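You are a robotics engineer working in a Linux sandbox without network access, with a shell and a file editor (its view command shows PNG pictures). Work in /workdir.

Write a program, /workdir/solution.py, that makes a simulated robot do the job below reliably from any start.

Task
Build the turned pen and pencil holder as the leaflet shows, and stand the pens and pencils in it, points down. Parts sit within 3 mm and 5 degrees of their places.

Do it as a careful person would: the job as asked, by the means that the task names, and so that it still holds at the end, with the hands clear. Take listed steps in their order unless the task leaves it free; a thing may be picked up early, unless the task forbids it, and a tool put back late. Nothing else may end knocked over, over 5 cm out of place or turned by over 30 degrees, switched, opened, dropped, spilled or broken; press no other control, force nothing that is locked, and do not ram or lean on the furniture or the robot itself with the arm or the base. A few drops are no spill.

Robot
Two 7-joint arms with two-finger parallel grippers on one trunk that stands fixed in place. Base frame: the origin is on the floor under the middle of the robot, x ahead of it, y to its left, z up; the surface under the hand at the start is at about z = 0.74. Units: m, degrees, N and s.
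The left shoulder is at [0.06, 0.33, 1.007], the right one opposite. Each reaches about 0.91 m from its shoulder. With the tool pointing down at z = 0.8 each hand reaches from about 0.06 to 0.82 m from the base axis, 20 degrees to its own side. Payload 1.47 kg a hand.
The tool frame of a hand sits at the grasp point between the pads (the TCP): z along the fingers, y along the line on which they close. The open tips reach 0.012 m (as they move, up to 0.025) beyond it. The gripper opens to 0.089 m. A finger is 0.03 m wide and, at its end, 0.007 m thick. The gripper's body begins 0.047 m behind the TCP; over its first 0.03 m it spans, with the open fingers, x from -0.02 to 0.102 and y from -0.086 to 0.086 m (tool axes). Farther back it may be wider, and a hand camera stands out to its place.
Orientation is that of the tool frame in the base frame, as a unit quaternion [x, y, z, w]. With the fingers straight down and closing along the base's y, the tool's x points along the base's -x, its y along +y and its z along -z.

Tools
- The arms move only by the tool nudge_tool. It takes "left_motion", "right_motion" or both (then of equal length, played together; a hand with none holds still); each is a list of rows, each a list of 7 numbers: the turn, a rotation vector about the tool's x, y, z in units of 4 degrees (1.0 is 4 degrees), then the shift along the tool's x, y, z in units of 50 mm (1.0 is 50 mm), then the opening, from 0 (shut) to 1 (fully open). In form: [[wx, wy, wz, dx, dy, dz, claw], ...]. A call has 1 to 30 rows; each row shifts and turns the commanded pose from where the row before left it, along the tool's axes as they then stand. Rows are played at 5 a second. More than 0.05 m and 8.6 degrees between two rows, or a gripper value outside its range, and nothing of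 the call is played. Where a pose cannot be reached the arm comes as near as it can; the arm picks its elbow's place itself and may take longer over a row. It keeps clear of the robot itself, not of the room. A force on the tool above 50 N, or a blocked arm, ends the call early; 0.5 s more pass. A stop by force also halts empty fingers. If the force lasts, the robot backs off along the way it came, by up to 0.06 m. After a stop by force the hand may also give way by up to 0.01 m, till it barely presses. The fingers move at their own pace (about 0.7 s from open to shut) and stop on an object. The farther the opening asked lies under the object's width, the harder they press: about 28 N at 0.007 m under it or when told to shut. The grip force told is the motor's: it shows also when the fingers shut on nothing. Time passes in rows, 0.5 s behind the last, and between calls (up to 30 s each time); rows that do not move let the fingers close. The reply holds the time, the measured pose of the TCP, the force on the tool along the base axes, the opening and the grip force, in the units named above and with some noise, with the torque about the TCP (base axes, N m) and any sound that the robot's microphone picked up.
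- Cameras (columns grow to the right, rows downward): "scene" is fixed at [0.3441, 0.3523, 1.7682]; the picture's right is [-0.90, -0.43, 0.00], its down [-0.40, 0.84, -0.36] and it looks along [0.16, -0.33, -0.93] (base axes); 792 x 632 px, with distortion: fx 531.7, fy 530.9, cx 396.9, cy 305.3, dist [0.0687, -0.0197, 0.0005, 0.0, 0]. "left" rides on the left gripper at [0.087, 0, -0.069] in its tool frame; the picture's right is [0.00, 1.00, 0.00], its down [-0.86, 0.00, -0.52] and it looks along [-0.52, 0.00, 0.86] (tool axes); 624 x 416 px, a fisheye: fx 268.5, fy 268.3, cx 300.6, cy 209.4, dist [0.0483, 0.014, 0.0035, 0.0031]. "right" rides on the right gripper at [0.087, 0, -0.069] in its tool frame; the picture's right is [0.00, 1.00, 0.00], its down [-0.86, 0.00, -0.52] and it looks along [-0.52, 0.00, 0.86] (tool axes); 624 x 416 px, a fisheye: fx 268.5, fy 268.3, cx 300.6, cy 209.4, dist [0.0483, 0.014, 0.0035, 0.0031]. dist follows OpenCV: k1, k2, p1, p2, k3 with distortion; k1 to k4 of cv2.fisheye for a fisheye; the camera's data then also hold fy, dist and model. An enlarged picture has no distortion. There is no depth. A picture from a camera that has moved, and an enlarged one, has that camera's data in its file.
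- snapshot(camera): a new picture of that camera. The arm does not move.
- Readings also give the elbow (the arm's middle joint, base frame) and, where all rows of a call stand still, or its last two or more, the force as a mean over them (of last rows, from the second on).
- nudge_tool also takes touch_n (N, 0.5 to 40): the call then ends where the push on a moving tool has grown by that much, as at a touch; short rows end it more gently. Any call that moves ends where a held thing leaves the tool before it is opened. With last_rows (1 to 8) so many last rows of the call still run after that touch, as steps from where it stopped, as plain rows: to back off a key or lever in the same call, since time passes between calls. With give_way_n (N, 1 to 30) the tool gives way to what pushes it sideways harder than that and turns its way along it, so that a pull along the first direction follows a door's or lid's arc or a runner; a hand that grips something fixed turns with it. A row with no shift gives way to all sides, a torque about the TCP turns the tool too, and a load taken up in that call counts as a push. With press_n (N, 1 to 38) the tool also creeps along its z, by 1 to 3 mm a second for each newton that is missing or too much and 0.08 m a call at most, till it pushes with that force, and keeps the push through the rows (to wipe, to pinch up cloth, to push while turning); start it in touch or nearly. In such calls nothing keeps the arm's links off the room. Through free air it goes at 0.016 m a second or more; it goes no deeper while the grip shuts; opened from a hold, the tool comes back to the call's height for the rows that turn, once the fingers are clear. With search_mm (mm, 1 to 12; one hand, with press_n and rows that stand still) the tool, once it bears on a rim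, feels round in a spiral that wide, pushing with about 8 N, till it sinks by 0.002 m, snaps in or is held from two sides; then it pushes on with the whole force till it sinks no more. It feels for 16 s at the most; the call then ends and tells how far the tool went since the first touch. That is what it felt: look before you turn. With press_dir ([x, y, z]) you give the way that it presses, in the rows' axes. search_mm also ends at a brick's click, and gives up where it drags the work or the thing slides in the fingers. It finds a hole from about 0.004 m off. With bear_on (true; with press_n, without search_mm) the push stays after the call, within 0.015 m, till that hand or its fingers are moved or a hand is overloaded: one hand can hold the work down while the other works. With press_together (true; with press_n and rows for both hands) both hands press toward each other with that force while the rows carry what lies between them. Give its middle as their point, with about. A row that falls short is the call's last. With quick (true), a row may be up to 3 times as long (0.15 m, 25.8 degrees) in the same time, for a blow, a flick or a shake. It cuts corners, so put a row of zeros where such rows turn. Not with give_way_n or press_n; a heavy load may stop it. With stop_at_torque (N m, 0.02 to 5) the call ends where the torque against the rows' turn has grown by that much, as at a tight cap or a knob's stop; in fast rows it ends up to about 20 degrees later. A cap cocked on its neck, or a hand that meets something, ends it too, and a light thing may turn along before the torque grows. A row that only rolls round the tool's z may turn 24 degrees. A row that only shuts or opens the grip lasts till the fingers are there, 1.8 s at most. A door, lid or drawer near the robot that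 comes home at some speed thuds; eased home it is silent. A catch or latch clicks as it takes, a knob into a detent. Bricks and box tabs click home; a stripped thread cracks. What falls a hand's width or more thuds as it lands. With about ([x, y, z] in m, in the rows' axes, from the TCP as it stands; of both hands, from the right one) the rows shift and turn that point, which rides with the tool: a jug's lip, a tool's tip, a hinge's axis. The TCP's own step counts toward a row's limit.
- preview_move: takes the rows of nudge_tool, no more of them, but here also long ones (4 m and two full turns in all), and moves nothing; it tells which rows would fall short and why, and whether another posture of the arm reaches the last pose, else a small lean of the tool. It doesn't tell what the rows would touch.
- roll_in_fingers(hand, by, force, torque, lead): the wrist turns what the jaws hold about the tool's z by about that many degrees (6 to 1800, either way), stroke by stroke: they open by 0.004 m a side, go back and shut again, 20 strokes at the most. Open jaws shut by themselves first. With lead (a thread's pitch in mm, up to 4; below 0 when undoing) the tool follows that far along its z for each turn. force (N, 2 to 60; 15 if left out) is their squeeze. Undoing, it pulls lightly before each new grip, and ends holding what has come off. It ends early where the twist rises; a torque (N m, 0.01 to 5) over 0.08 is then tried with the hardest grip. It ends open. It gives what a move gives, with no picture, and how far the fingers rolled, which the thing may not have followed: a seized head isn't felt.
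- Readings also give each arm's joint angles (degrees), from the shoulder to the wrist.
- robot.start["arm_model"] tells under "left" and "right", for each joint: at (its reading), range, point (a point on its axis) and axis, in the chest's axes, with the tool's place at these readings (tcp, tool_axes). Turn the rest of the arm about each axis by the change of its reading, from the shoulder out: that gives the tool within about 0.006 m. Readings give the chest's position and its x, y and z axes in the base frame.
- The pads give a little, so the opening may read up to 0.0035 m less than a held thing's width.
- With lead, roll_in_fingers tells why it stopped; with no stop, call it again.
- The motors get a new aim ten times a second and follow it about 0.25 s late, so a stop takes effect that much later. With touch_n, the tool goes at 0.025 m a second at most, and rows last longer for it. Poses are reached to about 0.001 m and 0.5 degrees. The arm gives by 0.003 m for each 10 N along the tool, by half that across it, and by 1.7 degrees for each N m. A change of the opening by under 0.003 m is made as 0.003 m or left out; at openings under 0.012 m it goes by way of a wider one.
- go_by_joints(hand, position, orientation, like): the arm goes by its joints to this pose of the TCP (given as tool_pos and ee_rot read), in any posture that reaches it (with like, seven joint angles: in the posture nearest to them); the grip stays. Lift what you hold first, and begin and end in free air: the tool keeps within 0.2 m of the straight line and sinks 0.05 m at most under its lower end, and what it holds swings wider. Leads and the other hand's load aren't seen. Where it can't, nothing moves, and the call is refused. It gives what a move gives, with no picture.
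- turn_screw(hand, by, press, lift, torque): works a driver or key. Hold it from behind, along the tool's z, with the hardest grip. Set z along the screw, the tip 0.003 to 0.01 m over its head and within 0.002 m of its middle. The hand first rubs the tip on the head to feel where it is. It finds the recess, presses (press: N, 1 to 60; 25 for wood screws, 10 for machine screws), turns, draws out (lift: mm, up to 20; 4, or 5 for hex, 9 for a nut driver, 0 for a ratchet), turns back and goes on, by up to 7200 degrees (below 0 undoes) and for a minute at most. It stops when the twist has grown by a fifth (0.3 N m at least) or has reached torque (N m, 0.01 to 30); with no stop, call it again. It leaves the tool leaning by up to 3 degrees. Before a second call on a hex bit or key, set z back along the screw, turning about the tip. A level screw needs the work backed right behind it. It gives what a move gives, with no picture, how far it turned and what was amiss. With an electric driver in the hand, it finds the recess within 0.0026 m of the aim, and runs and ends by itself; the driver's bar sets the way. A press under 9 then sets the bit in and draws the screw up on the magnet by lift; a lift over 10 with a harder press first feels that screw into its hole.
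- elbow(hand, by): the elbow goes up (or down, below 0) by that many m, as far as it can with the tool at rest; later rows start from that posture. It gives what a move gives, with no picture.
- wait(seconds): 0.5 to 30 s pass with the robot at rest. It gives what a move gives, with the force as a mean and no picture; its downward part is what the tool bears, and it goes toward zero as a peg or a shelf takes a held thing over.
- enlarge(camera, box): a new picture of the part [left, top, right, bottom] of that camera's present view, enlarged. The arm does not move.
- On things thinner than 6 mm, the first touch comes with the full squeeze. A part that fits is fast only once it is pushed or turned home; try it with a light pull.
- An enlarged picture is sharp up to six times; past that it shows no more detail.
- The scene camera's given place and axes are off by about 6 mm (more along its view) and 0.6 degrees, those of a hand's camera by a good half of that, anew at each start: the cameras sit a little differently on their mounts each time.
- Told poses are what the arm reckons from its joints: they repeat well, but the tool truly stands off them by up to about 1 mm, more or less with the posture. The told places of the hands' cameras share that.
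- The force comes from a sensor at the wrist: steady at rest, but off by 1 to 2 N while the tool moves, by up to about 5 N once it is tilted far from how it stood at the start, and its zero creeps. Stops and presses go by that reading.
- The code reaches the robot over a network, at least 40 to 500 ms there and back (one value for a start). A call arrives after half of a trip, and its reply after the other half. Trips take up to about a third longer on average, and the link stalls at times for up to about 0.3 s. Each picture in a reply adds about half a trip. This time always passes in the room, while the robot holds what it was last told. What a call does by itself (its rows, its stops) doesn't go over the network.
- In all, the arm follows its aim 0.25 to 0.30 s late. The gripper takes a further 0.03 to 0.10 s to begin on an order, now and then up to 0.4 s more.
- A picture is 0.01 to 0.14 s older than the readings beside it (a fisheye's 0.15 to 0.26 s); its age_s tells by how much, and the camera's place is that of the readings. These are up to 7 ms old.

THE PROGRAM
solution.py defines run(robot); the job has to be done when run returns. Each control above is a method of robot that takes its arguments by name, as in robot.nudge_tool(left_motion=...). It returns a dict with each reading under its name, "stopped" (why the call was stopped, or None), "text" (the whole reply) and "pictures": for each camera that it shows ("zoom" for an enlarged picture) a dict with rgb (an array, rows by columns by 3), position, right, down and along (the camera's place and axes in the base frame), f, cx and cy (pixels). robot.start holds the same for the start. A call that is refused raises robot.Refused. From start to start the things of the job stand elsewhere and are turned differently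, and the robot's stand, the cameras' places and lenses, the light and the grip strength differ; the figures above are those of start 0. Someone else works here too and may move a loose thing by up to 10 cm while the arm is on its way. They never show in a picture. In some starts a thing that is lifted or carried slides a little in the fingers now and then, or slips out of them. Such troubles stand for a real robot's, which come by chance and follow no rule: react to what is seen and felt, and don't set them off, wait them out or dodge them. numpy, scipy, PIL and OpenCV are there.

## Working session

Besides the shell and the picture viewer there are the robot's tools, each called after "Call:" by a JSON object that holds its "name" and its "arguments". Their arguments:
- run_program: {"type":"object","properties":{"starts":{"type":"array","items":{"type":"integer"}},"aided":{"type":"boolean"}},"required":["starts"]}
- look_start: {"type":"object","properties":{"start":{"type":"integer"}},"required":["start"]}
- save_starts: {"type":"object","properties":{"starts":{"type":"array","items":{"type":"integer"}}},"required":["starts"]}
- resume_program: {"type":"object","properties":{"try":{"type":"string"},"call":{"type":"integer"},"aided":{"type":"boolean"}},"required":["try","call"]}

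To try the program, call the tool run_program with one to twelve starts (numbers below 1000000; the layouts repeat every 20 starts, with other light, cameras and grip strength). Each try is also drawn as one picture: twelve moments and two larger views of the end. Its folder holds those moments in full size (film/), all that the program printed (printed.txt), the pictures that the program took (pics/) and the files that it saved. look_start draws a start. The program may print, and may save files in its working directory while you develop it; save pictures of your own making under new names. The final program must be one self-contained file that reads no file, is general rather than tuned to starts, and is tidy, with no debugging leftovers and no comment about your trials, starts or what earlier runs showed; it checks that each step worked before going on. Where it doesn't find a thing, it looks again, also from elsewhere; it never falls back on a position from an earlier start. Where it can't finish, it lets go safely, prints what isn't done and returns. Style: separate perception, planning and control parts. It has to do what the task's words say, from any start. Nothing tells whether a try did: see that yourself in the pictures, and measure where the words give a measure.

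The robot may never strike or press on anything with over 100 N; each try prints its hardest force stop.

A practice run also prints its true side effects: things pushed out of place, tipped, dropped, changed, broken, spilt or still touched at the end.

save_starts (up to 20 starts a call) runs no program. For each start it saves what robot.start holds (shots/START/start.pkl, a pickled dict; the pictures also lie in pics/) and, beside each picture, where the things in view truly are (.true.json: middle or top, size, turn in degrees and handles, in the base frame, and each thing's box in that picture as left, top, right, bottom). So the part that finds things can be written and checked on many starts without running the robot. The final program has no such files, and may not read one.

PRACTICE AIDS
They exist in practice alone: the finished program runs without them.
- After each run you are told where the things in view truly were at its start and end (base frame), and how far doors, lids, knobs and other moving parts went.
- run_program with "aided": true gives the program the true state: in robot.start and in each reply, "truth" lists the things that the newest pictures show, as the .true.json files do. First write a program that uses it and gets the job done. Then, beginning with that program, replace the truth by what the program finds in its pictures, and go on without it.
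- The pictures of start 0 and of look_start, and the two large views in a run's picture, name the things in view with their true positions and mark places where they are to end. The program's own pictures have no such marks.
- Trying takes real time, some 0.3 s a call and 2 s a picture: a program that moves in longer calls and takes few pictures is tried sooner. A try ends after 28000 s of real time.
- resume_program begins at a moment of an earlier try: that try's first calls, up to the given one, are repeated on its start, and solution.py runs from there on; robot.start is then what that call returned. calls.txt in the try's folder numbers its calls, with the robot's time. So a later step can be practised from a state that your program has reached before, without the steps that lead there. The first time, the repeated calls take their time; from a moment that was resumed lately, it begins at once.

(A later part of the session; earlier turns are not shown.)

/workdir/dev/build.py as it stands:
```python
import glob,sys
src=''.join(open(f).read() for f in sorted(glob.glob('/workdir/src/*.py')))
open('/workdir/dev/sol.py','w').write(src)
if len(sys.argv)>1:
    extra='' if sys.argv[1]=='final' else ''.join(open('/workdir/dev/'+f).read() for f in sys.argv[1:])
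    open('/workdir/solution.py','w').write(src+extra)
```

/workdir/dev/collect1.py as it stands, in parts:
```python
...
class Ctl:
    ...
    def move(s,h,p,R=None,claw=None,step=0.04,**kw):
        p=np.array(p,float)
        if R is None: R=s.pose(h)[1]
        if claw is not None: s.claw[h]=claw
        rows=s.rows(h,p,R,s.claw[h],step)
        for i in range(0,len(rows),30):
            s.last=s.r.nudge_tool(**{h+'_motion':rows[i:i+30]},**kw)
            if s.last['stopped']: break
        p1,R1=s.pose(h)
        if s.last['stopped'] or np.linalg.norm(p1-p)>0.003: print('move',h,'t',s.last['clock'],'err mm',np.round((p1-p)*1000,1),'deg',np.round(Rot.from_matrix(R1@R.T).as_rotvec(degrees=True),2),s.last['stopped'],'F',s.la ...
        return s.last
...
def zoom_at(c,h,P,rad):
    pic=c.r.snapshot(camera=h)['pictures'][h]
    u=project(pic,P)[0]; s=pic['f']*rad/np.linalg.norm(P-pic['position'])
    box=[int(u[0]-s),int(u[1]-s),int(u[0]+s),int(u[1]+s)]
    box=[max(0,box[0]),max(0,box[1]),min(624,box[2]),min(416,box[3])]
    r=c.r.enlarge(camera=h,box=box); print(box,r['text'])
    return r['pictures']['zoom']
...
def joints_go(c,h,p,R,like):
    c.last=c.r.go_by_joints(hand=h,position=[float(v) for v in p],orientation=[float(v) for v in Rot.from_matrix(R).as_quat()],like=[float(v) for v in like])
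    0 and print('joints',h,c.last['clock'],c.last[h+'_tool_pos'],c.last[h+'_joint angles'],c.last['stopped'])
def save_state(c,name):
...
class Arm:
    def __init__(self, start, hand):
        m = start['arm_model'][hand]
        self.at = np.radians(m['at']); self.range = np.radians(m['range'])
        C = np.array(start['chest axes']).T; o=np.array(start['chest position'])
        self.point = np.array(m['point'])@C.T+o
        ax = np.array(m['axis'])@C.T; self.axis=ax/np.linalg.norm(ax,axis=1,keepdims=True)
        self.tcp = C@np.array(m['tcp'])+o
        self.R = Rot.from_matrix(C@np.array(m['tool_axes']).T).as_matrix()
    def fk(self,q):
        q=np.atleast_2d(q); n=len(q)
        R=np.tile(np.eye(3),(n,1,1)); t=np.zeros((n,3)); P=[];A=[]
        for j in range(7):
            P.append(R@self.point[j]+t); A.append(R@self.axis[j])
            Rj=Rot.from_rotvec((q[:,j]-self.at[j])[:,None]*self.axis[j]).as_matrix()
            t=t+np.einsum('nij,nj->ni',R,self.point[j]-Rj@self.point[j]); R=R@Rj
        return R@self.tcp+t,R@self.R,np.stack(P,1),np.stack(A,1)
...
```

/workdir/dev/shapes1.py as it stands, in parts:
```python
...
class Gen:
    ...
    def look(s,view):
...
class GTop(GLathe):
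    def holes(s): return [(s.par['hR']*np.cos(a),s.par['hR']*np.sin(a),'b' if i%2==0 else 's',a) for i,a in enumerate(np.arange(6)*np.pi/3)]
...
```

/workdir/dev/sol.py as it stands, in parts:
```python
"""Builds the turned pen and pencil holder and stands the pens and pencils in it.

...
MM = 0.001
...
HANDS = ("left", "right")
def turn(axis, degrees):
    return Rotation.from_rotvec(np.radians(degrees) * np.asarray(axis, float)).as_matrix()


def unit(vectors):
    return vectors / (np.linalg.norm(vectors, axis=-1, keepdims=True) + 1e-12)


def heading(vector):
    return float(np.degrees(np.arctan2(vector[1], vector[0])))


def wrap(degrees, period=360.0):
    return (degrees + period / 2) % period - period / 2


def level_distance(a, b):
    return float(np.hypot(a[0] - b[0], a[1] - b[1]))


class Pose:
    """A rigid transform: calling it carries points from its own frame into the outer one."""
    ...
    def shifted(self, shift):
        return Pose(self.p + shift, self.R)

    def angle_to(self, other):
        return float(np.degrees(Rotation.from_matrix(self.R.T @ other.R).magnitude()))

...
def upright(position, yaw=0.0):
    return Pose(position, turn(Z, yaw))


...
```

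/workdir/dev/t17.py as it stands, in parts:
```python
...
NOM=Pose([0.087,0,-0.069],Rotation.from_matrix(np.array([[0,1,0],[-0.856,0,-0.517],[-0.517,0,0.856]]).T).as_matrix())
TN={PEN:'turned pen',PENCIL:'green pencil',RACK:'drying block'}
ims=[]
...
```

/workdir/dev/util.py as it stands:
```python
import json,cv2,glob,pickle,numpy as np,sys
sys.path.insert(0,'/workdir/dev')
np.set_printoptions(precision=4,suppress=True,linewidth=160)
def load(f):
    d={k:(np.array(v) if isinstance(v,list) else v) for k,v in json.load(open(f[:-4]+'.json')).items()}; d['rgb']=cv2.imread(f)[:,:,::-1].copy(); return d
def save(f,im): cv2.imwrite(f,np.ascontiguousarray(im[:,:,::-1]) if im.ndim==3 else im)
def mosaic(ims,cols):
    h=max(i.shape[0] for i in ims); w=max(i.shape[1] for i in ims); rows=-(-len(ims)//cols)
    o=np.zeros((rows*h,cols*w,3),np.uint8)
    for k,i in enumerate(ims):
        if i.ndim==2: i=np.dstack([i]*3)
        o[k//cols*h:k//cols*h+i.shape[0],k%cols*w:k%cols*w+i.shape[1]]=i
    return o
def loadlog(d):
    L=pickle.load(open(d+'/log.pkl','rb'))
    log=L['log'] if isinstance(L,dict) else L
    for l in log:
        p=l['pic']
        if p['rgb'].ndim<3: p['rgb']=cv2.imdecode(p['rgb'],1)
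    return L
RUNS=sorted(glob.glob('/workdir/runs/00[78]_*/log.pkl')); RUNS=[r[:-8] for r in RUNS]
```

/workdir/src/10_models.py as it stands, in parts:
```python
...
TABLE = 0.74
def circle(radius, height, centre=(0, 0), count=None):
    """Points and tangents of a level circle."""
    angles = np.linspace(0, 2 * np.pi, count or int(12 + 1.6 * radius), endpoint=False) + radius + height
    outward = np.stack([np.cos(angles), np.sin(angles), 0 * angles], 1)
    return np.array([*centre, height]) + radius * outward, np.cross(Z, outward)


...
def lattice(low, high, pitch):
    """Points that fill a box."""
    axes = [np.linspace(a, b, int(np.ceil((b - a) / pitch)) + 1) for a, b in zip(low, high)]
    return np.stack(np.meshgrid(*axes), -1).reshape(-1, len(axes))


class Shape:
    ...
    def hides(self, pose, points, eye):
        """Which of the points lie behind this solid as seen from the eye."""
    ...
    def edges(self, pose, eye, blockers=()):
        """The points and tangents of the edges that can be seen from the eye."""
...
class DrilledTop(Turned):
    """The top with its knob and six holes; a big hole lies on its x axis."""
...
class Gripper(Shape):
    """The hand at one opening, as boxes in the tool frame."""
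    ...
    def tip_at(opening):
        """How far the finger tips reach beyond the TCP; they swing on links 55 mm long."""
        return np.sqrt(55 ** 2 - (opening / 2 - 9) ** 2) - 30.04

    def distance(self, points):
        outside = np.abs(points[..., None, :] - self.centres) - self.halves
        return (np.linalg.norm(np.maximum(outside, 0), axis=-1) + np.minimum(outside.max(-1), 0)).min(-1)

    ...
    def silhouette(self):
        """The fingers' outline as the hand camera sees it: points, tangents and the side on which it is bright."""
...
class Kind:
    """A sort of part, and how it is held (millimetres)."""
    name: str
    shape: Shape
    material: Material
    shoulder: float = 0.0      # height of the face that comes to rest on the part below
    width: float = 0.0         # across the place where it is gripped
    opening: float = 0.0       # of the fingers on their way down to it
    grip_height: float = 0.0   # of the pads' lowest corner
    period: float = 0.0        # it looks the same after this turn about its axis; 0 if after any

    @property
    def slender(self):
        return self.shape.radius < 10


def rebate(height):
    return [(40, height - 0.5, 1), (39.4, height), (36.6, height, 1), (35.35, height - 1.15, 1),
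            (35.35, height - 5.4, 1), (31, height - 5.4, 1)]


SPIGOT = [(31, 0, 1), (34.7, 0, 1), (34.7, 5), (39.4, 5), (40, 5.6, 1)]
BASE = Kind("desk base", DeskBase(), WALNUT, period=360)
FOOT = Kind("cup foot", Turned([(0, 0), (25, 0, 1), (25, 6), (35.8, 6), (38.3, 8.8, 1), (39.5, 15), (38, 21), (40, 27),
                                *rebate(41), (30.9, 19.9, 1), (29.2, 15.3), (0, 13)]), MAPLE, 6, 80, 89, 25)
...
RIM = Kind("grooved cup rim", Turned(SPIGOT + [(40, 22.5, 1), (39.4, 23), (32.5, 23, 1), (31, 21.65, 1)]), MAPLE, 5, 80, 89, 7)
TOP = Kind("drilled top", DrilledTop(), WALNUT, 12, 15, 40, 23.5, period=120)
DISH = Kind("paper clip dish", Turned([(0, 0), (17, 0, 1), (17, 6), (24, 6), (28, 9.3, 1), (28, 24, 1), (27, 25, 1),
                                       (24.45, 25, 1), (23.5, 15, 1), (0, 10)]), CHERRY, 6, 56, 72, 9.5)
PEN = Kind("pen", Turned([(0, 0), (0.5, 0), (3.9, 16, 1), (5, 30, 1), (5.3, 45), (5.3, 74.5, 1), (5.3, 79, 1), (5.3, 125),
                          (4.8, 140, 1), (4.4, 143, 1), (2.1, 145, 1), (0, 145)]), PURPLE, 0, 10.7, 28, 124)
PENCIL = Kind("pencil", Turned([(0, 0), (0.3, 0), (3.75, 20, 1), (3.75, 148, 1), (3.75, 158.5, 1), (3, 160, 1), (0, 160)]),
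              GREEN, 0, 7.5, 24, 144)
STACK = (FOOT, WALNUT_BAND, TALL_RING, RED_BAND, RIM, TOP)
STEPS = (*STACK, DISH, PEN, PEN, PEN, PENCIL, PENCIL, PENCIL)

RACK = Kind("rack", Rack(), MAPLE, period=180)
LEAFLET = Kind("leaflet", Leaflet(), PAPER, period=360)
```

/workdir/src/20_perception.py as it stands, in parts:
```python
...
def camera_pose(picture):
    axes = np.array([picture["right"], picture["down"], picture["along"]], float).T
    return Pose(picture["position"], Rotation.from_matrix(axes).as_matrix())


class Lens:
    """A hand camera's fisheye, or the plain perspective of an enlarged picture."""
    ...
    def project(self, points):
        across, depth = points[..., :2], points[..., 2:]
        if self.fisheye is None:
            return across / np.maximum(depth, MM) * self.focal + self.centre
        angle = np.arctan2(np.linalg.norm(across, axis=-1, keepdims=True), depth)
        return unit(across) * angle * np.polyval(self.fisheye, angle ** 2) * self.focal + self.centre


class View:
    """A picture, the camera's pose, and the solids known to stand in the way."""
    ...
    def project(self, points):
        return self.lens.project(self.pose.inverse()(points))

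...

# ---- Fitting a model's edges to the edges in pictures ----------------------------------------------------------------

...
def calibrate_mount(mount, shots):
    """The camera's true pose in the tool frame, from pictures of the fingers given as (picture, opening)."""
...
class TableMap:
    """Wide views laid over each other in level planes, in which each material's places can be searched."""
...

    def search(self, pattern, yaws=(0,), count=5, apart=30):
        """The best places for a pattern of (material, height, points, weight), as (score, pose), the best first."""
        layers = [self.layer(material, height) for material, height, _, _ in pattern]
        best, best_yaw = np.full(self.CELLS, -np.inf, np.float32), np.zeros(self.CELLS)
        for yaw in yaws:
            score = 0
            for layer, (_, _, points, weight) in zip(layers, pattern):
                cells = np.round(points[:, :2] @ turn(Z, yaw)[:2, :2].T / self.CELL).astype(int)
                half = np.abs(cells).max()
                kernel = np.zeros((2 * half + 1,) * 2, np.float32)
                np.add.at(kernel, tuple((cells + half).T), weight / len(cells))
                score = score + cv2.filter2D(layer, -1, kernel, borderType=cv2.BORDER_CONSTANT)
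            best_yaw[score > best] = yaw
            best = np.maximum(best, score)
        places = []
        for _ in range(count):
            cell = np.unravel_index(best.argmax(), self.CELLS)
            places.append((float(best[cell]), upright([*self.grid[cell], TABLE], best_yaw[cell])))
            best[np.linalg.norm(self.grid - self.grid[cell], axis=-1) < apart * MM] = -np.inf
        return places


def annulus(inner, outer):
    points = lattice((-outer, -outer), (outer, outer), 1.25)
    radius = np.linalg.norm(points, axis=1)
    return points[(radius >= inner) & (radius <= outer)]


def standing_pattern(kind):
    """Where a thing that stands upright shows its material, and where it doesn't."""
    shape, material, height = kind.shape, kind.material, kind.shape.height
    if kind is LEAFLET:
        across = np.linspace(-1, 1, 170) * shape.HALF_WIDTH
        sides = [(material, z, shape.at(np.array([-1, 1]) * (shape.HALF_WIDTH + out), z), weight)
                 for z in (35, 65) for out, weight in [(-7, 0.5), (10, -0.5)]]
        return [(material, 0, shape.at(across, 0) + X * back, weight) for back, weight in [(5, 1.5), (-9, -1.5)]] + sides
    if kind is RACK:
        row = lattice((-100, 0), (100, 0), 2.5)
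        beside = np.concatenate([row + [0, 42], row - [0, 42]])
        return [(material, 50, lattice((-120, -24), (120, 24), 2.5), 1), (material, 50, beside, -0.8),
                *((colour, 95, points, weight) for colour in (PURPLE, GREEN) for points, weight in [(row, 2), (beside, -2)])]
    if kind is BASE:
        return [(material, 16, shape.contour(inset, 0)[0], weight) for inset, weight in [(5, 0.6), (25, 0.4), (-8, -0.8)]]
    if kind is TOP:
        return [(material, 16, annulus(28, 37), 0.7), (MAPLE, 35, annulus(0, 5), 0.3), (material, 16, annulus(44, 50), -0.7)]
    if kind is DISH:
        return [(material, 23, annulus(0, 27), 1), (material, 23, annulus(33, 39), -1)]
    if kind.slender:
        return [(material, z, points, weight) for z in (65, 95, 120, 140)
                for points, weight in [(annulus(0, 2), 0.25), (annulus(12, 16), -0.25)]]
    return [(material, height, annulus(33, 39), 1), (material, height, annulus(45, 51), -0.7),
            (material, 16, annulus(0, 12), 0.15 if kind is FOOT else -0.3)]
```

```bash
cd /workdir && python3 - <<'EOF'
s=open('src/20_perception.py').read()
a=s.index("        row = lattice((-100, 0)"); b=s.index("    if kind is BASE:\n        return [(material, 16")
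s=s[:a]+'''        around = lattice((-140, -42), (140, 42), 2.5)
        inside, outside = (np.abs(around) < shape.HALF[:2] - 3).all(1), (np.abs(around) > shape.HALF[:2] + 5).any(1)
        return [(material, 50, around[inside], 1), (material, 50, around[outside], -0.8)]
'''+s[b:]
s=s.replace('''        return [(material, z, points, weight) for z in (65, 95, 120, 140)
                for points, weight in [(annulus(0, 2), 0.25), (annulus(12, 16), -0.25)]]
''','''        shaft = [(material, z, points, weight) for z in (65, 95, 120, 140)
                 for points, weight in [(annulus(0, 2), 0.25), (annulus(12, 16), -0.25)]]
        return shaft + [(RACK.material, 50, annulus(10, 20), 0.25)]
''')
s=s.replace('''    def search(self, pattern, yaws=(0,), count=5, apart=30):''','''    def search(self, pattern, yaws=(0,), count=1, apart=30, near=None):''')
s=s.replace('''        places = []
''','''        if near is not None:
            best[np.linalg.norm(self.grid - near[0][:2], axis=-1) > near[1] * MM] = -np.inf
        places = []
''')
s=s.replace('''        """The best places for a pattern of (material, height, points, weight), as (score, pose), the best first."""''','''        """The best places, as (score, pose), for a pattern of (material, height, points, weight).

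        They lie at least apart mm from each other and, if near is given as (point, mm), that close to the point."""''')
s+='''

def recognise(views, kind, pose):
    """Fits a part that stands on the table at about this pose, turned in any way its pattern leaves open."""
    yaws = {BASE: (0, 180), TOP: range(0, 120, 15)}.get(kind, (0,))
    fits = [locate(views, kind.shape, pose @ upright((0, 0, 0), yaw), (8, 8, 1.5), (0, 0, 9 if kind.period else 0)) for yaw in yaws]
    return max(fits, key=lambda fit: fit.quality)
'''
open('src/20_perception.py','w').write(s)
EOF
cat > src/30_planning.py <<'EOF'


# ======================================================================================================================
# Planning
# ======================================================================================================================

@dataclass(eq=False)
class Thing:
    kind: Kind
    pose: Pose
    placed: bool = False


class World:
    """What is known of the things on the table."""

    def __init__(self):
        self.things = []

    def all(self, kind, placed=None):
        return [t for t in self.things if t.kind is kind and placed in (None, t.placed)]

    def one(self, kind, placed=None):
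        return next(iter(self.all(kind, placed)), None)

    def solids(self, *without):
        return [(t.kind.shape, t.pose) for t in self.things if t not in without]

    def spheres(self, *without):
        found = [np.c_[pose(shape.spheres()[:, :3] * MM), shape.spheres()[:, 3] * MM] for shape, pose in self.solids(*without)]
        return np.concatenate([np.zeros((0, 4)), *found])

    def support(self, kind):
        """The thing that a part of this kind is set into."""
        below = TOP if kind.slender else BASE if kind in (FOOT, DISH) else STACK[STACK.index(kind) - 1]
        return self.one(below, placed=True)

    def seat(self, kind, hole=0):
        """Where a part of this kind belongs, by the present pose of its support."""
        support, base = self.support(kind), self.one(BASE)
        if kind.slender:
            mouth = support.pose(np.array([*TOP.shape.holes[hole][0], TOP.shape.FACE]) * MM)
            return upright(mouth - Z * HOLDER_DEPTH * MM)
        along = {FOOT: BASE.shape.BIG[0], DISH: BASE.shape.SMALL[0]}.get(kind, 0)
        return upright(support.pose(np.array([along, 0, support.kind.shape.height]) * MM) - Z * kind.shoulder * MM, base.pose.yaw)

    def move_assembly(self, member, pose):
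        """Takes a new pose for one member of the holder; the others go along."""
        base = self.one(BASE)
        swing = wrap(pose.yaw - member.pose.yaw) if member is base else 0
        change = upright(pose.p, swing) @ Pose(-member.pose.p)
        for thing in self.things:
            if thing.placed:
                thing.pose = change @ thing.pose
        member.pose = pose


class Arm:
    """An arm's kinematics, for many poses at once."""
    EASY_POSTURE = (0, 0, 0, 120, 0, 40, 0)

    def __init__(self, start, hand):
        model, chest = start["arm_model"][hand], Pose(start["chest position"], np.array(start["chest axes"]).T)
        self.zero, self.limits = np.radians(model["at"]), np.radians(model["range"])
        self.points, self.axes = chest(model["point"]), unit(np.array(model["axis"]) @ chest.R.T)
        self.tool = chest @ Pose(model["tcp"], Rotation.from_matrix(np.array(model["tool_axes"]).T).as_matrix())
        self.shoulder = self.points[1]

    def forward(self, angles):
        """The tools' places and orientations, and the joints' places and axes."""
        rotation, shift, points, axes = np.tile(np.eye(3), (len(angles), 1, 1)), np.zeros((len(angles), 3)), [], []
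        for point, axis, angle in zip(self.points, self.axes, (angles - self.zero).T):
            points.append(rotation @ point + shift)
            axes.append(rotation @ axis)
            rotation = rotation @ Rotation.from_rotvec(angle[:, None] * axis).as_matrix()
            shift = points[-1] - rotation @ point
        return rotation @ self.tool.p + shift, rotation @ self.tool.R, np.stack(points, 1), np.stack(axes, 1)

    def solve(self, tools):
        """Joint angles near the easy posture for these tool poses, and whether each pose is met."""
        places, turns = np.array([t.p for t in tools]), np.array([t.R for t in tools])
        angles = np.tile(np.radians(self.EASY_POSTURE), (len(tools), 1))
        angles[:, 0] = np.arctan2(*(places - self.shoulder).T[1::-1])
        for step in range(40):
            place, rotation, points, axes = self.forward(angles)
            error = np.hstack([places - place, 0.25 * Rotation.from_matrix(turns @ rotation.transpose(0, 2, 1)).as_rotvec()])
            rates = np.concatenate([np.cross(axes, place[:, None] - points), 0.25 * axes], 2)
            inverse = rates @ np.linalg.inv(rates.transpose(0, 2, 1) @ rates + 2e-4 * np.eye(6))
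            relax = angles * [0, 0, -0.3, 0, -0.1, 0, 0] * (step < 28)
            change = relax + np.einsum("nij,nj->ni", inverse, error - np.einsum("nij,ni->nj", rates, relax))
            angles = np.clip(angles + change / np.maximum(1, np.abs(change).max(1, keepdims=True) / 0.3), *self.limits.T)
        return angles, np.linalg.norm(error, axis=1) < MM

    def strain(self, tools):
        """For each tool pose a cost that grows toward the arm's limits and singular postures, and the forearm's points."""
        angles, met = self.solve(tools)
        margin = np.degrees(np.minimum(angles - self.limits[:, 0], self.limits[:, 1] - angles).min(1))
        elbow, wrist = np.degrees(angles[:, 3]), np.degrees(np.abs(angles[:, 5]))
        cost = (np.maximum(0, 25 - margin) / 10) ** 2 + (np.maximum(0, elbow - 135) / 12) ** 2 + np.maximum(0, 15 - wrist) / 10
        joints = self.forward(angles)[2]
        forearm = np.concatenate([np.linspace(joints[:, a], joints[:, a + 1], 6, axis=1) for a in (3, 4, 5)], 1)
        return np.where(met & (margin > 4), cost, np.inf), forearm


def leaning_tool(azimuth, tilt):
    """The orientation of a tool that points down and leans its tip toward the azimuth, its camera on that side."""
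    return turn(Z, azimuth) @ turn(Y, -tilt) @ np.diag([1.0, -1.0, -1.0])


def standing_grip(kind, tilt, yaw=0.0):
    """A part's pose in the tool frame when it is taken, standing, with the tool at this tilt."""
    orientation = leaning_tool(0, tilt)
    short_of_axis = min(Gripper.HALF_PAD * np.cos(np.radians(tilt)), 3 / np.tan(np.radians(tilt)))
    corner = orientation @ [-Gripper.HALF_PAD, 0, Gripper.tip_at(kind.width)]
    tool = Pose((np.array([-short_of_axis, 0, kind.grip_height]) - corner) * MM, orientation)
    return tool.inverse() @ upright((0, 0, 0), yaw)


def clearance(tool, gripper, spheres, load=None):
    """The gap (mm) between the hand, with its load given as (shape, pose in the tool frame), and the obstacles."""
    near = spheres[np.linalg.norm(spheres[:, :3] - tool(-0.06 * Z), axis=1) < 0.27]
    points, radii = tool.inverse()(near[:, :3]) / MM, near[:, 3] / MM
    gaps = gripper.distance(points)
    if load is not None:
        shape, grip = load
        local = grip.inverse()(points * MM) / MM - shape.height / 2 * Z
        outside = np.stack([np.hypot(local[:, 0], local[:, 1]) - shape.radius, np.abs(local[:, 2]) - shape.height / 2], 1)
        gaps = np.minimum(gaps, np.linalg.norm(np.maximum(outside, 0), axis=1) + np.minimum(outside.max(1), 0))
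    return min((gaps - radii).min(initial=np.inf), (tool(gripper.corners * MM)[..., 2].min() - TABLE) / MM)


@dataclass
class Station:
    """A tool pose at which a part is taken or set down, reached from straight above."""
    tool: Pose
    cost: float


class Planner:
    FOREARM_RADIUS = 0.06
    CARRY_GAP = 15.0

    def __init__(self, start, world):
        self.arms, self.world = {hand: Arm(start, hand) for hand in HANDS}, world

    def stations(self, hand, thing, grips, pose, rise, opening, beside=()):
        """For each grip, the best station with the thing at this pose or an equivalent one; None if there is none.

        The arm must also reach the pose rise higher. Contact with the things listed in beside is expected."""
        arm, kind = self.arms[hand], thing.kind
        outward, options = heading(pose.p - arm.shoulder), []
        for index, grip in enumerate(grips):
            for yaw in np.arange(0, 360, kind.period or 10):
                tool = pose @ upright((0, 0, 0), yaw) @ grip.inverse()
                swing = abs(wrap(heading(np.cross(Z, tool.R[:, 1])) - outward))
                if swing <= 100:
                    options.append((index, tool, (swing / 45) ** 2))
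        best = [None] * len(grips)
        if not options:
            return best
        low, forearms = arm.strain([tool for _, tool, _ in options])
        high, _ = arm.strain([tool.shifted(Z * rise) for _, tool, _ in options])
        spheres, gripper = self.world.spheres(thing, *beside), Gripper(opening)
        for k in np.argsort(np.maximum(low, high) + [option[2] for option in options]):
            index, tool, cost = options[k]
            cost += max(low[k], high[k])
            if not np.isfinite(cost) or (best[index] and best[index].cost <= cost):
                continue
            gap = min(clearance(tool.shifted(Z * up), gripper, spheres) for up in (0, 0.02, 0.05))
            forearm_gap = (np.linalg.norm(forearms[k][:, None] - spheres[::3, :3], axis=2)).min(initial=np.inf)
            cost += (max(0, 9 - gap) / 3.5) ** 2
            if gap > 1.5 and forearm_gap > self.FOREARM_RADIUS and (best[index] is None or cost < best[index].cost):
                best[index] = Station(tool, cost)
        return best

    def highest_between(self, thing, a, b):
        """The height that a carried thing's underside has to keep between two places."""
        spheres, way = self.world.spheres(thing), (b - a)[:2]
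        share = np.clip((spheres[:, :2] - a[:2]) @ way / max(way @ way, 1e-9), 0, 1)
        close = np.linalg.norm(spheres[:, :2] - a[:2] - share[:, None] * way, axis=1) < (thing.kind.shape.radius + 25) * MM
        return (spheres[close, 2] + spheres[close, 3]).max(initial=TABLE) + (self.CARRY_GAP + 10) * MM

    def setting(self, hand, thing, grips, seat, start):
        """Stations for setting a thing that comes from start down at the seat."""
        kind = thing.kind
        rise = self.highest_between(thing, start, seat.p) - seat.p[2]
        beside = [self.world.support(kind)] if kind in STACK[1:] else []
        return self.stations(hand, thing, grips, seat, rise, kind.release, beside)

    def transfer(self, thing, seat):
        """The hand, grip and station with which the thing is best taken to the seat, or None."""
        kind, plans = thing.kind, []
        tilts = [t for t in range(10, 60, 5) if t <= 35 or not kind.slender]
        choices = list(itertools.product(tilts, np.arange(0, kind.period, 12) if kind.period else (0,)))
        grips = [standing_grip(kind, *choice) for choice in choices]
        rise = max(self.highest_between(thing, thing.pose.p, seat.p) - thing.pose.p[2], HOVER)
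        for hand in HANDS:
            if max(level_distance(p, self.arms[hand].shoulder) for p in (thing.pose.p, seat.p)) > 0.93:
                continue
            takes = self.stations(hand, thing, grips, thing.pose, rise, kind.opening)
            sets = self.setting(hand, thing, grips, seat, thing.pose.p)
            plans += [(take.cost + put.cost + ((tilt - 23) / 12) ** 2, hand, grip, take)
                      for (tilt, _), grip, take, put in zip(choices, grips, takes, sets) if take and put]
        return min(plans, key=lambda plan: plan[0]) if plans else None

    def arc(self, hand, start, goal, height):
        """Level poses from over the start to over the goal, swung round the shoulder so that they stay in reach."""
        centre = self.arms[hand].shoulder
        radii = [level_distance(pose.p, centre) for pose in (start, goal)]
        first, swing = heading(start.p - centre), wrap(heading(goal.p - centre) - heading(start.p - centre))
        relative = turn(Z, -swing) @ goal.R @ start.R.T
        rest = Rotation.from_matrix(relative).as_rotvec()
        count = int(max(level_distance(start.p, goal.p) / 0.02, start.angle_to(goal) / 6)) + 2
        return [Pose([*(centre + np.interp(s, (0, 1), radii) * turn(Z, first + s * swing) @ X)[:2], height],
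                     turn(Z, s * swing) @ Rotation.from_rotvec(s * rest).as_matrix() @ start.R) for s in np.linspace(0, 1, count)]

    def route(self, hand, start, goal, opening, carried=None, grip=None):
        """Poses that lead up from the start, across at the lowest safe height and down to the goal."""
        spheres, gripper = self.world.spheres(carried), Gripper(opening)
        load = None if carried is None else (carried.kind.shape, grip)
        gap = self.CARRY_GAP if carried else 2 * self.CARRY_GAP
        for height in np.arange(max(start.p[2], goal.p[2]), 1.3, 0.01):
            across = self.arc(hand, start, goal, height)
            if all(clearance(pose, gripper, spheres, load) >= gap for pose in across):
                break
        return [*across, goal]
EOF
cat > src/40_control.py <<'EOF'


# ======================================================================================================================
# Control
# ======================================================================================================================

class Setback(Exception):
    """A step went otherwise than planned; it can be begun anew after a fresh look."""


class Rig:
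    """The robot's arms and hand cameras."""

    def __init__(self, robot):
        self.robot, self.state = robot, robot.start
        pictures = robot.start["pictures"]
        self.mounts = {hand: self.tool(hand).inverse() @ camera_pose(pictures[hand]) for hand in HANDS}
        self.lenses = {hand: Lens(pictures[hand]) for hand in HANDS}
        self.asked_opening = {hand: self.opening(hand) for hand in HANDS}

    def call(self, control, **arguments):
        reply = getattr(self.robot, control)(**arguments)
        self.state = {**self.state, **reply}
        return reply

    def tool(self, hand):
        return Pose(self.state[f"{hand}_tool_pos"], Rotation.from_quat(self.state[f"{hand}_ee_rot"]).as_matrix())

    def eye(self, hand):
        return self.tool(hand) @ self.mounts[hand]

    def opening(self, hand):
        return self.state[f"{hand}_grip_width"] / MM

    def force(self, hand):
        return np.array(self.state[f"{hand}_contact_force"], float)

    def row(self, hand, start=None, end=None):
        step = Pose() if start is None else start.inverse() @ end
        twist = Rotation.from_matrix(step.R).as_rotvec(degrees=True)
        claw = np.clip(self.asked_opening[hand] / Gripper.FULL_OPENING, 0, 1)
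        return [float(value) for value in (*twist / 4, *step.p / 0.05, claw)]

    def follow(self, hand, poses, stride=30.0, **options):
        """Leads the tool through the poses, at most stride mm in a row. False if the robot stopped the move."""
        path = [self.tool(hand)]
        for pose in poses:
            last = path[-1]
            count = int(np.ceil(max(np.linalg.norm(pose.p - last.p) / (stride * MM), last.angle_to(pose) / 6, 1e-9)))
            twist = Rotation.from_matrix(last.R.T @ pose.R).as_rotvec()
            path += [Pose(last.p + s * (pose.p - last.p), last.R @ Rotation.from_rotvec(s * twist).as_matrix())
                     for s in np.arange(1, count + 1) / count]
        for first in range(1, len(path), 28):
            part = [self.tool(hand), *path[first:first + 28]]
            rows = [self.row(hand, a, b) for a, b in zip(part, part[1:])]
            if self.call("nudge_tool", **{f"{hand}_motion": rows + [self.row(hand)] * 2}, **options)["stopped"]:
                return False
            if np.linalg.norm(self.tool(hand).p - part[-1].p) > 8 * MM or self.tool(hand).angle_to(part[-1]) > 2:
                return False
        return True

    def settle(self, hand, goal, tolerance=0.35):
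        """Takes up the small error that a move leaves."""
        for _ in range(3):
            if np.linalg.norm(self.tool(hand).p - goal.p) < tolerance * MM and self.tool(hand).angle_to(goal) < 0.3:
                break
            self.follow(hand, [goal])

    def set_opening(self, hand, opening):
        self.asked_opening[hand] = opening
        self.call("nudge_tool", **{f"{hand}_motion": [self.row(hand)] * 3})

    def unwind(self, hand, goal, posture):
        """Goes to a pose in free air by the joints, which puts the arm into the given posture."""
        quaternion = Rotation.from_matrix(goal.R).as_quat()
        self.call("go_by_joints", hand=hand, position=goal.p.tolist(), orientation=quaternion.tolist(), like=list(posture))
        self.call("wait", seconds=0.5)

    def view(self, hand, picture, blockers):
        return View(picture, self.eye(hand), [(Gripper(self.opening(hand)), self.tool(hand)), *blockers])

    def wide_view(self, hand, blockers=()):
        return self.view(hand, self.call("snapshot", camera=hand)["pictures"][hand], blockers)

    def close_picture(self, hand, points):
        """An enlarged picture that holds these points, as far as the camera sees them."""
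        lens = self.lenses[hand]
        pixels = lens.project(self.eye(hand).inverse()(points))
        middle, half = (pixels.min(0) + pixels.max(0)) / 2, max(np.ptp(pixels, axis=0).max() / 2, 45)
        middle = np.clip(middle, 20, lens.size - 20)
        box = np.r_[np.maximum(middle - half, 0), np.minimum(middle + half, lens.size)]
        return self.call("enlarge", camera=hand, box=[int(v) for v in box])["pictures"]["zoom"]

    def close_view(self, hand, solids, margin, blockers=()):
        """An enlarged view of these (shape, pose) pairs with a margin (mm) round them."""
        points = [pose(circle(shape.radius + margin, z, count=12)[0] * MM) for shape, pose in solids for z in (0, shape.height)]
        return self.view(hand, self.close_picture(hand, np.concatenate(points)), blockers)


class Job:
    LOOKOUTS = [((0.42, 0.47, 0), (0.50, 0.20, -10)), ((0.36, 0.25, -20), (0.60, 0.32, 10))]
    LOOKOUT_HEIGHT, LOOKOUT_TILT = 1.10, 30
    SEEN = 0.33

    def __init__(self, robot):
        self.rig, self.world = Rig(robot), World()
        self.planner = Planner(robot.start, self.world)
        self.parked = set()

    # ---- Getting about -----------------------------------------------------------------------------------------------

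    def lookout(self, hand, x, y, azimuth):
        side = 1 if hand == "left" else -1
        return Pose((x, side * y, self.LOOKOUT_HEIGHT), leaning_tool(side * azimuth, self.LOOKOUT_TILT))

    def travel(self, hand, goal, carried=None, grip=None):
        self.parked.discard(hand)
        route = self.planner.route(hand, self.rig.tool(hand), goal, self.rig.opening(hand), carried, grip)
        if not self.rig.follow(hand, route, 25 if carried else 40):
            raise Setback(f"the {hand} hand was held up on its way")

    def park(self, hand):
        if hand not in self.parked:
            home = self.lookout(hand, *self.LOOKOUTS[0][0])
            self.travel(hand, home)
            self.rig.unwind(hand, home, self.posture(hand, home))
            self.parked.add(hand)

    def posture(self, hand, tool):
        return np.degrees(self.planner.arms[hand].solve([tool])[0][0]).tolist()

    # ---- Looking -----------------------------------------------------------------------------------------------------

    def prepare(self):
        """Brings the arms into their working posture and finds out how the cameras sit on the hands."""
        for hand in HANDS:
            home = self.lookout(hand, *self.LOOKOUTS[0][0])
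            self.rig.unwind(hand, home, self.posture(hand, home))
            self.parked.add(hand)
        for hand in HANDS:
            shots = []
            for opening in (22, 54, Gripper.FULL_OPENING):
                self.rig.set_opening(hand, opening)
                outline = Gripper(opening).silhouette()[0]
                around = self.rig.tool(hand)(np.concatenate([outline + 0.01 * s * axis for axis in (X, Y) for s in (1, -1)]))
                shots.append((self.rig.close_picture(hand, around), self.rig.opening(hand)))
            fit = calibrate_mount(self.rig.mounts[hand], shots)
            self.rig.mounts[hand] = fit.pose

    def best_camera(self, shape, pose):
        """The hand whose camera has the best sight of a solid."""
        def merit(hand):
            eye, points = self.rig.eye(hand), pose(circle(shape.radius, shape.height, count=24)[0] * MM)
            pixels, lens = self.rig.lenses[hand].project(eye.inverse()(points)), self.rig.lenses[hand]
            seen = ((pixels > 0) & (pixels < lens.size * [1, 0.88])).all(1)
            seen &= ~Gripper(self.rig.opening(hand)).hides(self.rig.tool(hand), points, eye.p)
            return seen.mean() * unit(eye.p - pose.p)[2]

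        return max(HANDS, key=merit)

    def survey(self, lookouts):
        views = []
        for spot in lookouts:
            for hand in HANDS:
                if not (hand in self.parked and spot == self.LOOKOUTS[0][0]):
                    self.travel(hand, self.lookout(hand, *spot))
            views += [self.rig.wide_view(hand) for hand in HANDS]
        table, world = TableMap(views), self.world
        pose = table.search(standing_pattern(LEAFLET), range(-30, 31, 3), near=((0.9, 0), 400))[0][1]
        fit = locate(views, LEAFLET.shape, pose, (8, 15, 0), (0, 0, 2))
        world.things = [t for t in world.things if t.placed] + [Thing(LEAFLET, fit.pose)]
        for kind in (PEN, PENCIL):
            places = table.search(standing_pattern(kind), count=3, apart=25)
            world.things += [Thing(kind, pose.shifted(Z * RACK.shape.FLOOR * MM)) for score, pose in places if score > 0.4]
        row = [t.pose.p for t in world.things if t.kind.slender]
        pose = table.search(standing_pattern(RACK), range(0, 180, 4), near=(np.mean(row, 0), 110))[0][1]
        world.things.append(Thing(RACK, locate(views, RACK.shape, pose, (8, 8, 0), (0, 0, 3)).pose))
        close_views, found = [], []
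        for kind in (BASE, *STACK, DISH):
            places = table.search(standing_pattern(kind), range(0, 180, 10) if kind is BASE else (0,), count=4, apart=50)
            for score, pose in places:
                if score < max(0.3, 0.7 * places[0][0]):
                    break
                view = next((v for p, r, v in close_views if level_distance(p, pose.p) < 0.015 and r >= kind.shape.radius), None)
                if view is None:
                    view = self.rig.close_view(self.best_camera(kind.shape, pose), [(kind.shape, pose)], 20, world.solids())
                    close_views.append((pose.p, kind.shape.radius, view))
                fit = recognise([view], kind, pose)
                found.append((fit.quality + 0.3 * score, kind, fit))
        for merit, kind, fit in sorted(found, key=lambda entry: -entry[0]):
            taken = any(level_distance(t.pose.p, fit.pose.p) < 0.05 for t in world.things if not t.kind.slender)
            if fit.quality > self.SEEN and not world.one(kind) and not taken:
                world.things.append(Thing(kind, fit.pose, placed=kind is BASE))

    def look_at(self, hand, thing, shift, twist=(0, 0, 0), load=()):
        """Fits a thing near its known pose in a new enlarged picture."""
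        shape = thing.kind.shape
        view = self.rig.close_view(hand, [(shape, thing.pose)], np.max(shift) + 4, self.world.solids(thing) + list(load))
        return locate([view], shape, thing.pose, shift, twist)

    # ---- Handling ----------------------------------------------------------------------------------------------------

    def take(self, hand, thing, grip, station):
        rig, kind = self.rig, thing.kind
        twist = (1.5, 1.5, 0) if kind.slender else (0, 0, 6 if kind.period else 0)
        rig.set_opening(hand, kind.opening)
        self.travel(hand, station.tool.shifted(Z * HOVER))
        held = station.tool.inverse() @ thing.pose
        fit = self.look_at(hand, thing, (10, 10, 2), twist)
        if fit.quality < self.SEEN:
            raise Setback(f"the {kind.name} isn't where it was")
        thing.pose = fit.pose
        goal = upright(fit.pose.p, fit.pose.yaw) @ upright((0, 0, 0), 0) @ held.inverse()
        if kind.slender:
            goal = goal.shifted((fit.pose.R[:, 2] - Z) * kind.grip_height * MM)
        rig.follow(hand, [goal.shifted(Z * HOVER * 0.6)])
        if not rig.follow(hand, [goal.shifted(Z * HOVER * 0.5), goal], 5, touch_n=7):
            raise Setback(f"the fingers met something at the {kind.name}")
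        rig.settle(hand, goal)
        fit = self.look_at(hand, thing, (3, 3, 2), twist)
        thing.pose = fit.pose
        rig.set_opening(hand, max(kind.width - 9, 0))
        if abs(rig.opening(hand) - kind.width) > 2.5:
            raise Setback(f"the fingers missed the {kind.name}")
        grip = rig.tool(hand).inverse() @ thing.pose
        rig.follow(hand, [rig.tool(hand).shifted(Z * (0.06 if kind.slender else 0.02))], 10)
        return self.grip_seen(hand, thing, grip)

    def grip_seen(self, hand, thing, grip):
        """The thing's pose in the tool frame as the camera shows it now."""
        kind = thing.kind
        if abs(self.rig.opening(hand) - kind.width) > 3.5:
            raise Setback(f"the {kind.name} has left the fingers")
        thing.pose = self.rig.tool(hand) @ grip
        pivot = Z * (kind.grip_height + 6) * MM
        view = self.rig.close_view(hand, [(kind.shape, thing.pose)], 10)
        fit = locate([view], kind.shape, thing.pose, 3, (3, 3, 4 if kind.period else 0), pivot)
        thing.pose = fit.pose
        return self.rig.tool(hand).inverse() @ fit.pose

    def put(self, hand, thing, grip, hole):
        rig, world, kind = self.rig, self.world, thing.kind
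        support = world.support(kind)
        seat = world.seat(kind, hole)
        station = self.planner.setting(hand, thing, [grip], seat, thing.pose.p)[0]
        if station is None:
            raise Setback(f"the {kind.name} can't be set down as it is held")
        rise = self.planner.highest_between(thing, seat.p, seat.p) - seat.p[2]
        back = np.cross(station.tool.R[:, 1], Z) * (kind.shape.radius + 35) * MM
        stand_off = station.tool.shifted(Z * rise + back)
        while clearance(stand_off, Gripper(kind.width), world.spheres(thing), (kind.shape, grip)) < Planner.CARRY_GAP:
            stand_off = stand_off.shifted(Z * 0.01)
        self.travel(hand, stand_off, thing, grip)
        grip = self.grip_seen(hand, thing, grip)
        fit = self.look_at(hand, support, (8, 8, 3), (0, 0, 4 if support.kind.period else 0))
        if fit.quality < self.SEEN:
            raise Setback(f"the {support.kind.name} isn't where it was")
        world.move_assembly(support, fit.pose)
        seat = world.seat(kind, hole)
        swing = wrap((station.tool @ grip).yaw - seat.yaw)
        seat = seat @ upright((0, 0, 0), swing - wrap(swing, kind.period) if kind.period else swing)
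        entry = (HOLDER_DEPTH if kind.slender else kind.shoulder) * MM
        goal = seat @ grip.inverse()
        rig.follow(hand, [Pose([*goal.p[:2], rig.tool(hand).p[2]], goal.R), goal.shifted(Z * (entry + 0.008))], 15)
        grip = self.grip_seen(hand, thing, grip)
        goal = seat @ grip.inverse()
        rig.settle(hand, goal.shifted(Z * (entry + 0.005)))
        if kind.slender:
            rig.follow(hand, [goal.shifted(Z * (entry - 0.025))], 2, touch_n=4)
            rig.follow(hand, [goal.shifted(Z * 0.01)], 5, touch_n=4)
        rig.follow(hand, [goal.shifted(-Z * 0.003)], 1, touch_n=5)
        rig.call("wait", seconds=0.5)
        self.note("contact", hand, goal)
        if not kind.slender:
            down = (rig.tool(hand).R.T @ -Z).tolist()
            rig.call("nudge_tool", **{f"{hand}_motion": [rig.row(hand)] * 8}, press_n=12, press_dir=down)
            self.note("pressed", hand, goal)
        rig.set_opening(hand, kind.release)
        rig.follow(hand, [rig.tool(hand).shifted(Z * HOVER)], 10)
        thing.pose, thing.placed = seat, True
        fit = self.look_at(hand, thing, (3, 3, 6), (3, 3, 4 if kind.period else 0))
        self.note("seated", hand, None, (fit.pose.p - seat.p) / MM, fit.pose.lean)

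    def note(self, *arguments):
        pass

    def build(self):
        self.prepare()
        self.survey(self.LOOKOUTS[0])
        for number, kind in enumerate(STEPS):
            hole = (2 * len(self.world.all(kind, True)) + (kind is PENCIL)) if kind.slender else 0
            for attempt in range(3):
                try:
                    thing = min(self.world.all(kind, placed=False), key=lambda t: t.pose.p[0])
                    cost, hand, grip, station = self.planner.transfer(thing, self.world.seat(kind, hole))
                    self.park(HANDS[1 - HANDS.index(hand)])
                    grip = self.take(hand, thing, grip, station)
                    self.put(hand, thing, grip, hole)
                    break
                except Setback as setback:
                    print(setback)
                    self.rig.set_opening(hand, 89)
                    self.rig.follow(hand, [self.rig.tool(hand).shifted(Z * 0.05)])
                    self.survey(self.LOOKOUTS[0])
        for hand in HANDS:
            self.park(hand)


def run(robot):
    Job(robot).build()
EOF
python3 - <<'EOF'
s=open('/workdir/src/10_models.py').read()
s=s.replace('''    @property
    def slender(self):
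        return self.shape.radius < 10
''','''    @property
    def slender(self):
        return self.shape.radius < 10

    @property
    def release(self):
        """The opening at which the fingers let go of it."""
        return min(self.width + (6 if self.slender else 10), Gripper.FULL_OPENING)
''')
s=s.replace('''RACK = Kind("rack"''','''HOLDER_DEPTH = sum(k.shape.height - k.shoulder for k in STACK[:-1]) + FOOT.shoulder + DrilledTop.FACE - TOP.shoulder - 13
RACK = Kind("rack"''')
open('/workdir/src/10_models.py','w').write(s)
s=open('/workdir/src/30_planning.py').read()
s=s.replace('''@dataclass(eq=False)
class Thing:''','''HOVER = 0.05   # from this far over a station the hand looks before it goes down


@dataclass(eq=False)
class Thing:''')
open('/workdir/src/30_planning.py','w').write(s)
EOF
cat > dev/rec.py <<'EOF'


# ---- development recorder -------------------------------------------------------------------------------------------
import os, pickle, time, traceback
_LOG = open('trace.txt', 'w'); _S = dict(n=0, rig=None, truth=None, fits=[])
def _log(*a):
    print(*[np.round(x, 2).tolist() if isinstance(x, np.ndarray) else round(float(x), 2) if isinstance(x, (float, np.floating)) else x for x in a], file=_LOG, flush=True)
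_call = Rig.call
def _rcall(self, control, **kw):
    _S['rig'] = self; _S['n'] += 1
    r = _call(self, control, **kw)
    if r.get('truth') and r.get('pictures'): _S['truth'] = r['truth']
    if r.get('stopped'): _log('  #%d' % _S['n'], 'STOPPED', r['stopped'])
    for line in r['text'].split('\n'):
        if any(w in line.lower() for w in ('sound', 'thud', 'click', 'heard', 'search', 'press')): _log('  #%d' % _S['n'], 'TEXT', line[:300])
    return r
Rig.call = _rcall
_follow = Rig.follow
def _rfollow(self, hand, poses, stride=30.0, **o):
    p0 = self.tool(hand).p; ok = _follow(self, hand, poses, stride, **o); t = self.tool(hand)
    _log('  #%d' % _S['n'], 'move', hand[0], '%.1fmm' % (np.linalg.norm(poses[-1].p - p0) / MM), 'err', (t.p - poses[-1].p) / MM, t.angle_to(poses[-1]), 'F', self.force(hand), '' if ok else 'NOT OK', o or '', np.round(self.state[hand + '_joint angles']).astype(int) if len(poses) > 3 else '')
    return ok
Rig.follow = _rfollow
_NAMES = {id(k.shape): k.name for k in (BASE, *STEPS, RACK, LEAFLET)}
_locate = locate
def locate(views, shape, pose, *a, **kw):
    fit = _locate(views, shape, pose, *a, **kw); name = _NAMES.get(id(shape), '?'); err = ''
    tn = {'pen': 'turned pen', 'pencil': 'green pencil', 'rack': 'drying block'}.get(name, name)
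    T = [t for t in _S['truth'] or [] if t['name'] == tn]
    if T:
        c = fit.pose(Z * shape.height / 2 * MM); t = min(T, key=lambda t: np.linalg.norm(c - t['centre']))
        err = 'TRUTH d=%s tilt %s' % (np.round((c - t['centre']) / MM, 1).tolist(), t['tilt']) + (' dyaw %.1f' % wrap(fit.pose.yaw - t['yaw'], 120) if name in ('drilled top', 'desk base') else '')
    _log('  #%d' % _S['n'], 'fit', name, 'q', fit.quality, 'n', fit.count, 'moved', (fit.pose.p - pose.p) / MM, 'lean', fit.pose.lean, err)
    if len(views) == 1:
        v = views[0]; last = _S['fits'][-1] if _S['fits'] else None
        if last and last['n'] == _S['n'] and last['name'] == name and last['q'] >= fit.quality: return fit
        im = np.clip(255 * (v.rgb / 255) ** 0.75, 0, 255).astype(np.uint8)[:, :, ::-1].copy()
        for u in v.project(shape.edges(fit.pose, v.pose.p, v.blockers)[0]):
            if np.abs(u).max() < 3000: cv2.circle(im, (int(round(u[0])), int(round(u[1]))), 1, (255, 255, 0), -1)
        cv2.putText(im, '%d %s q%.2f' % (_S['n'], name, fit.quality), (5, 20), 0, .7, (0, 255, 255), 2)
        cv2.imwrite('fit_%03d_%s.jpg' % (_S['n'], name.replace(' ', '_')), im)
        _S['fits'].append(dict(n=_S['n'], name=name, q=fit.quality, cam=(v.pose.p, v.pose.R), start=(pose.p, pose.R), fit=(fit.pose.p, fit.pose.R), args=(a, kw), truth=_S['truth'],
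                               blockers=[(_NAMES.get(id(s)) or s.half * 2, p.p, p.R) for s, p in v.blockers], lens=(v.lens.focal, v.lens.centre, v.lens.fisheye)))
    return fit
def _note(self, tag, hand=None, goal=None, *rest):
    _log('#%d' % _S['n'], tag.upper(), hand, *([(self.rig.tool(hand).p - goal.p) / MM, 'F', self.rig.force(hand)] if goal else []), *rest)
Job.note = _note
_transfer = Planner.transfer
def _rtransfer(self, thing, *a, **kw):
    t = time.time(); r = _transfer(self, thing, *a, **kw)
    _log('#%d' % _S['n'], 'PLAN', thing.kind.name, thing.pose.p, r and (round(r[0], 1), r[1], 'tilt %.0f' % (180 - r[3].tool.lean), 'az %.0f' % heading(np.cross(Z, r[3].tool.R[:, 1]))), '%.1fs' % (time.time() - t))
    return r
Planner.transfer = _rtransfer
_run = run
def run(robot):
    try: _run(robot)
    except Exception: _log(traceback.format_exc()); print(traceback.format_exc()[-600:])
    pickle.dump(_S['fits'], open('fits.pkl', 'wb'))
EOF
cat > dev/t18.py <<'EOF'
from util import *
from sol import *
import time
K={'desk base':BASE,'turned pen':PEN,'green pencil':PENCIL,**{k.name:k for k in STEPS}}
def world_of(k):
    T={}
    for f in glob.glob(f'shots/{k}/pics/*true.json'):
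        for t in json.load(open(f))['things']: T[t['name'],tuple(t['centre'])]=t
    w=World()
    for t in T.values():
        if t['name'] in K: w.things.append(Thing(K[t['name']],upright([*t['centre'][:2],t['foot_top_z'][0]],t['yaw']),t['name']=='desk base'))
    row=np.array(sorted([t.pose.p.tolist() for t in w.things if t.kind.slender])); w.things.append(Thing(RACK,upright([*row.mean(0)[:2],TABLE],heading(row[-1]-row[0]))))
    LF={0:(.801,.004),1:(.802,.065),2:(.857,.016),3:(.845,.031),4:(.801,-.031),5:(.855,-.045),6:(.797,.121),8:(.796,-.083),10:(.796,-.056),13:(.849,.145),18:(.797,.021),19:(.824,.119)}
    if k in LF: w.things.append(Thing(LEAFLET,upright([*LF[k],TABLE])))
    return w
if __name__=='__main__':
  for k in map(int,sys.argv[1:]):
    s=pickle.load(open(f'shots/{k}/start.pkl','rb')); w=world_of(k); P=Planner(s,w); out=[]; t0=time.time()
    for kind in STEPS:
        hole=(2*len(w.all(kind,True))+(kind is PENCIL)) if kind.slender else 0
        th=min(w.all(kind,False),key=lambda t:t.pose.p[0]); seat=w.seat(kind,hole); r=P.transfer(th,seat)
        out.append('%s:'%kind.name[:3]+('None' if r is None else '%s%.0f/%.1f'%(r[1][0],180-r[3].tool.lean,r[0]))); th.pose,th.placed=seat,True
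    print(k,*out,'%.0fs'%(time.time()-t0))
EOF
python3 dev/build.py rec.py && python3 dev/t18.py 0 14 6 4
```

```text
0 cup:r20/0.1 wal:l20/0.1 tal:l20/0.1 red:r25/0.0 gro:r15/0.8 dri:l25/0.8 pap:r20/0.6 pen:r25/0.4 pen:r25/0.0 pen:r25/0.8 pen:r30/0.8 pen:r30/1.2 pen:r30/1.8 9s
14 cup:l15/0.5 wal:l20/0.1 tal:r20/0.1 red:r25/0.0 gro:l20/0.1 dri:l25/0.1 pap:None pen:r25/0.3 pen:r30/0.4 pen:r30/1.1 pen:r30/0.9 pen:l30/0.8 pen:r30/1.8 8s
6 cup:r25/0.0 wal:l20/0.1 tal:r20/0.1 red:l20/0.9 gro:l20/0.1 dri:l25/0.9 pap:r55/11.6 pen:l25/0.4 pen:l25/0.6 pen:r25/0.2 pen:l30/0.8 pen:r30/1.7 pen:r30/0.7 10s
4 cup:r20/0.4 wal:r20/0.1 tal:r20/0.1 red:r25/0.1 gro:l20/0.2 dri:l25/0.4 pap:r25/9.4 pen:r25/0.2 pen:r25/1.7 pen:r20/0.4 pen:r30/2.1 pen:r30/2.2 pen:r25/0.7 10s
```

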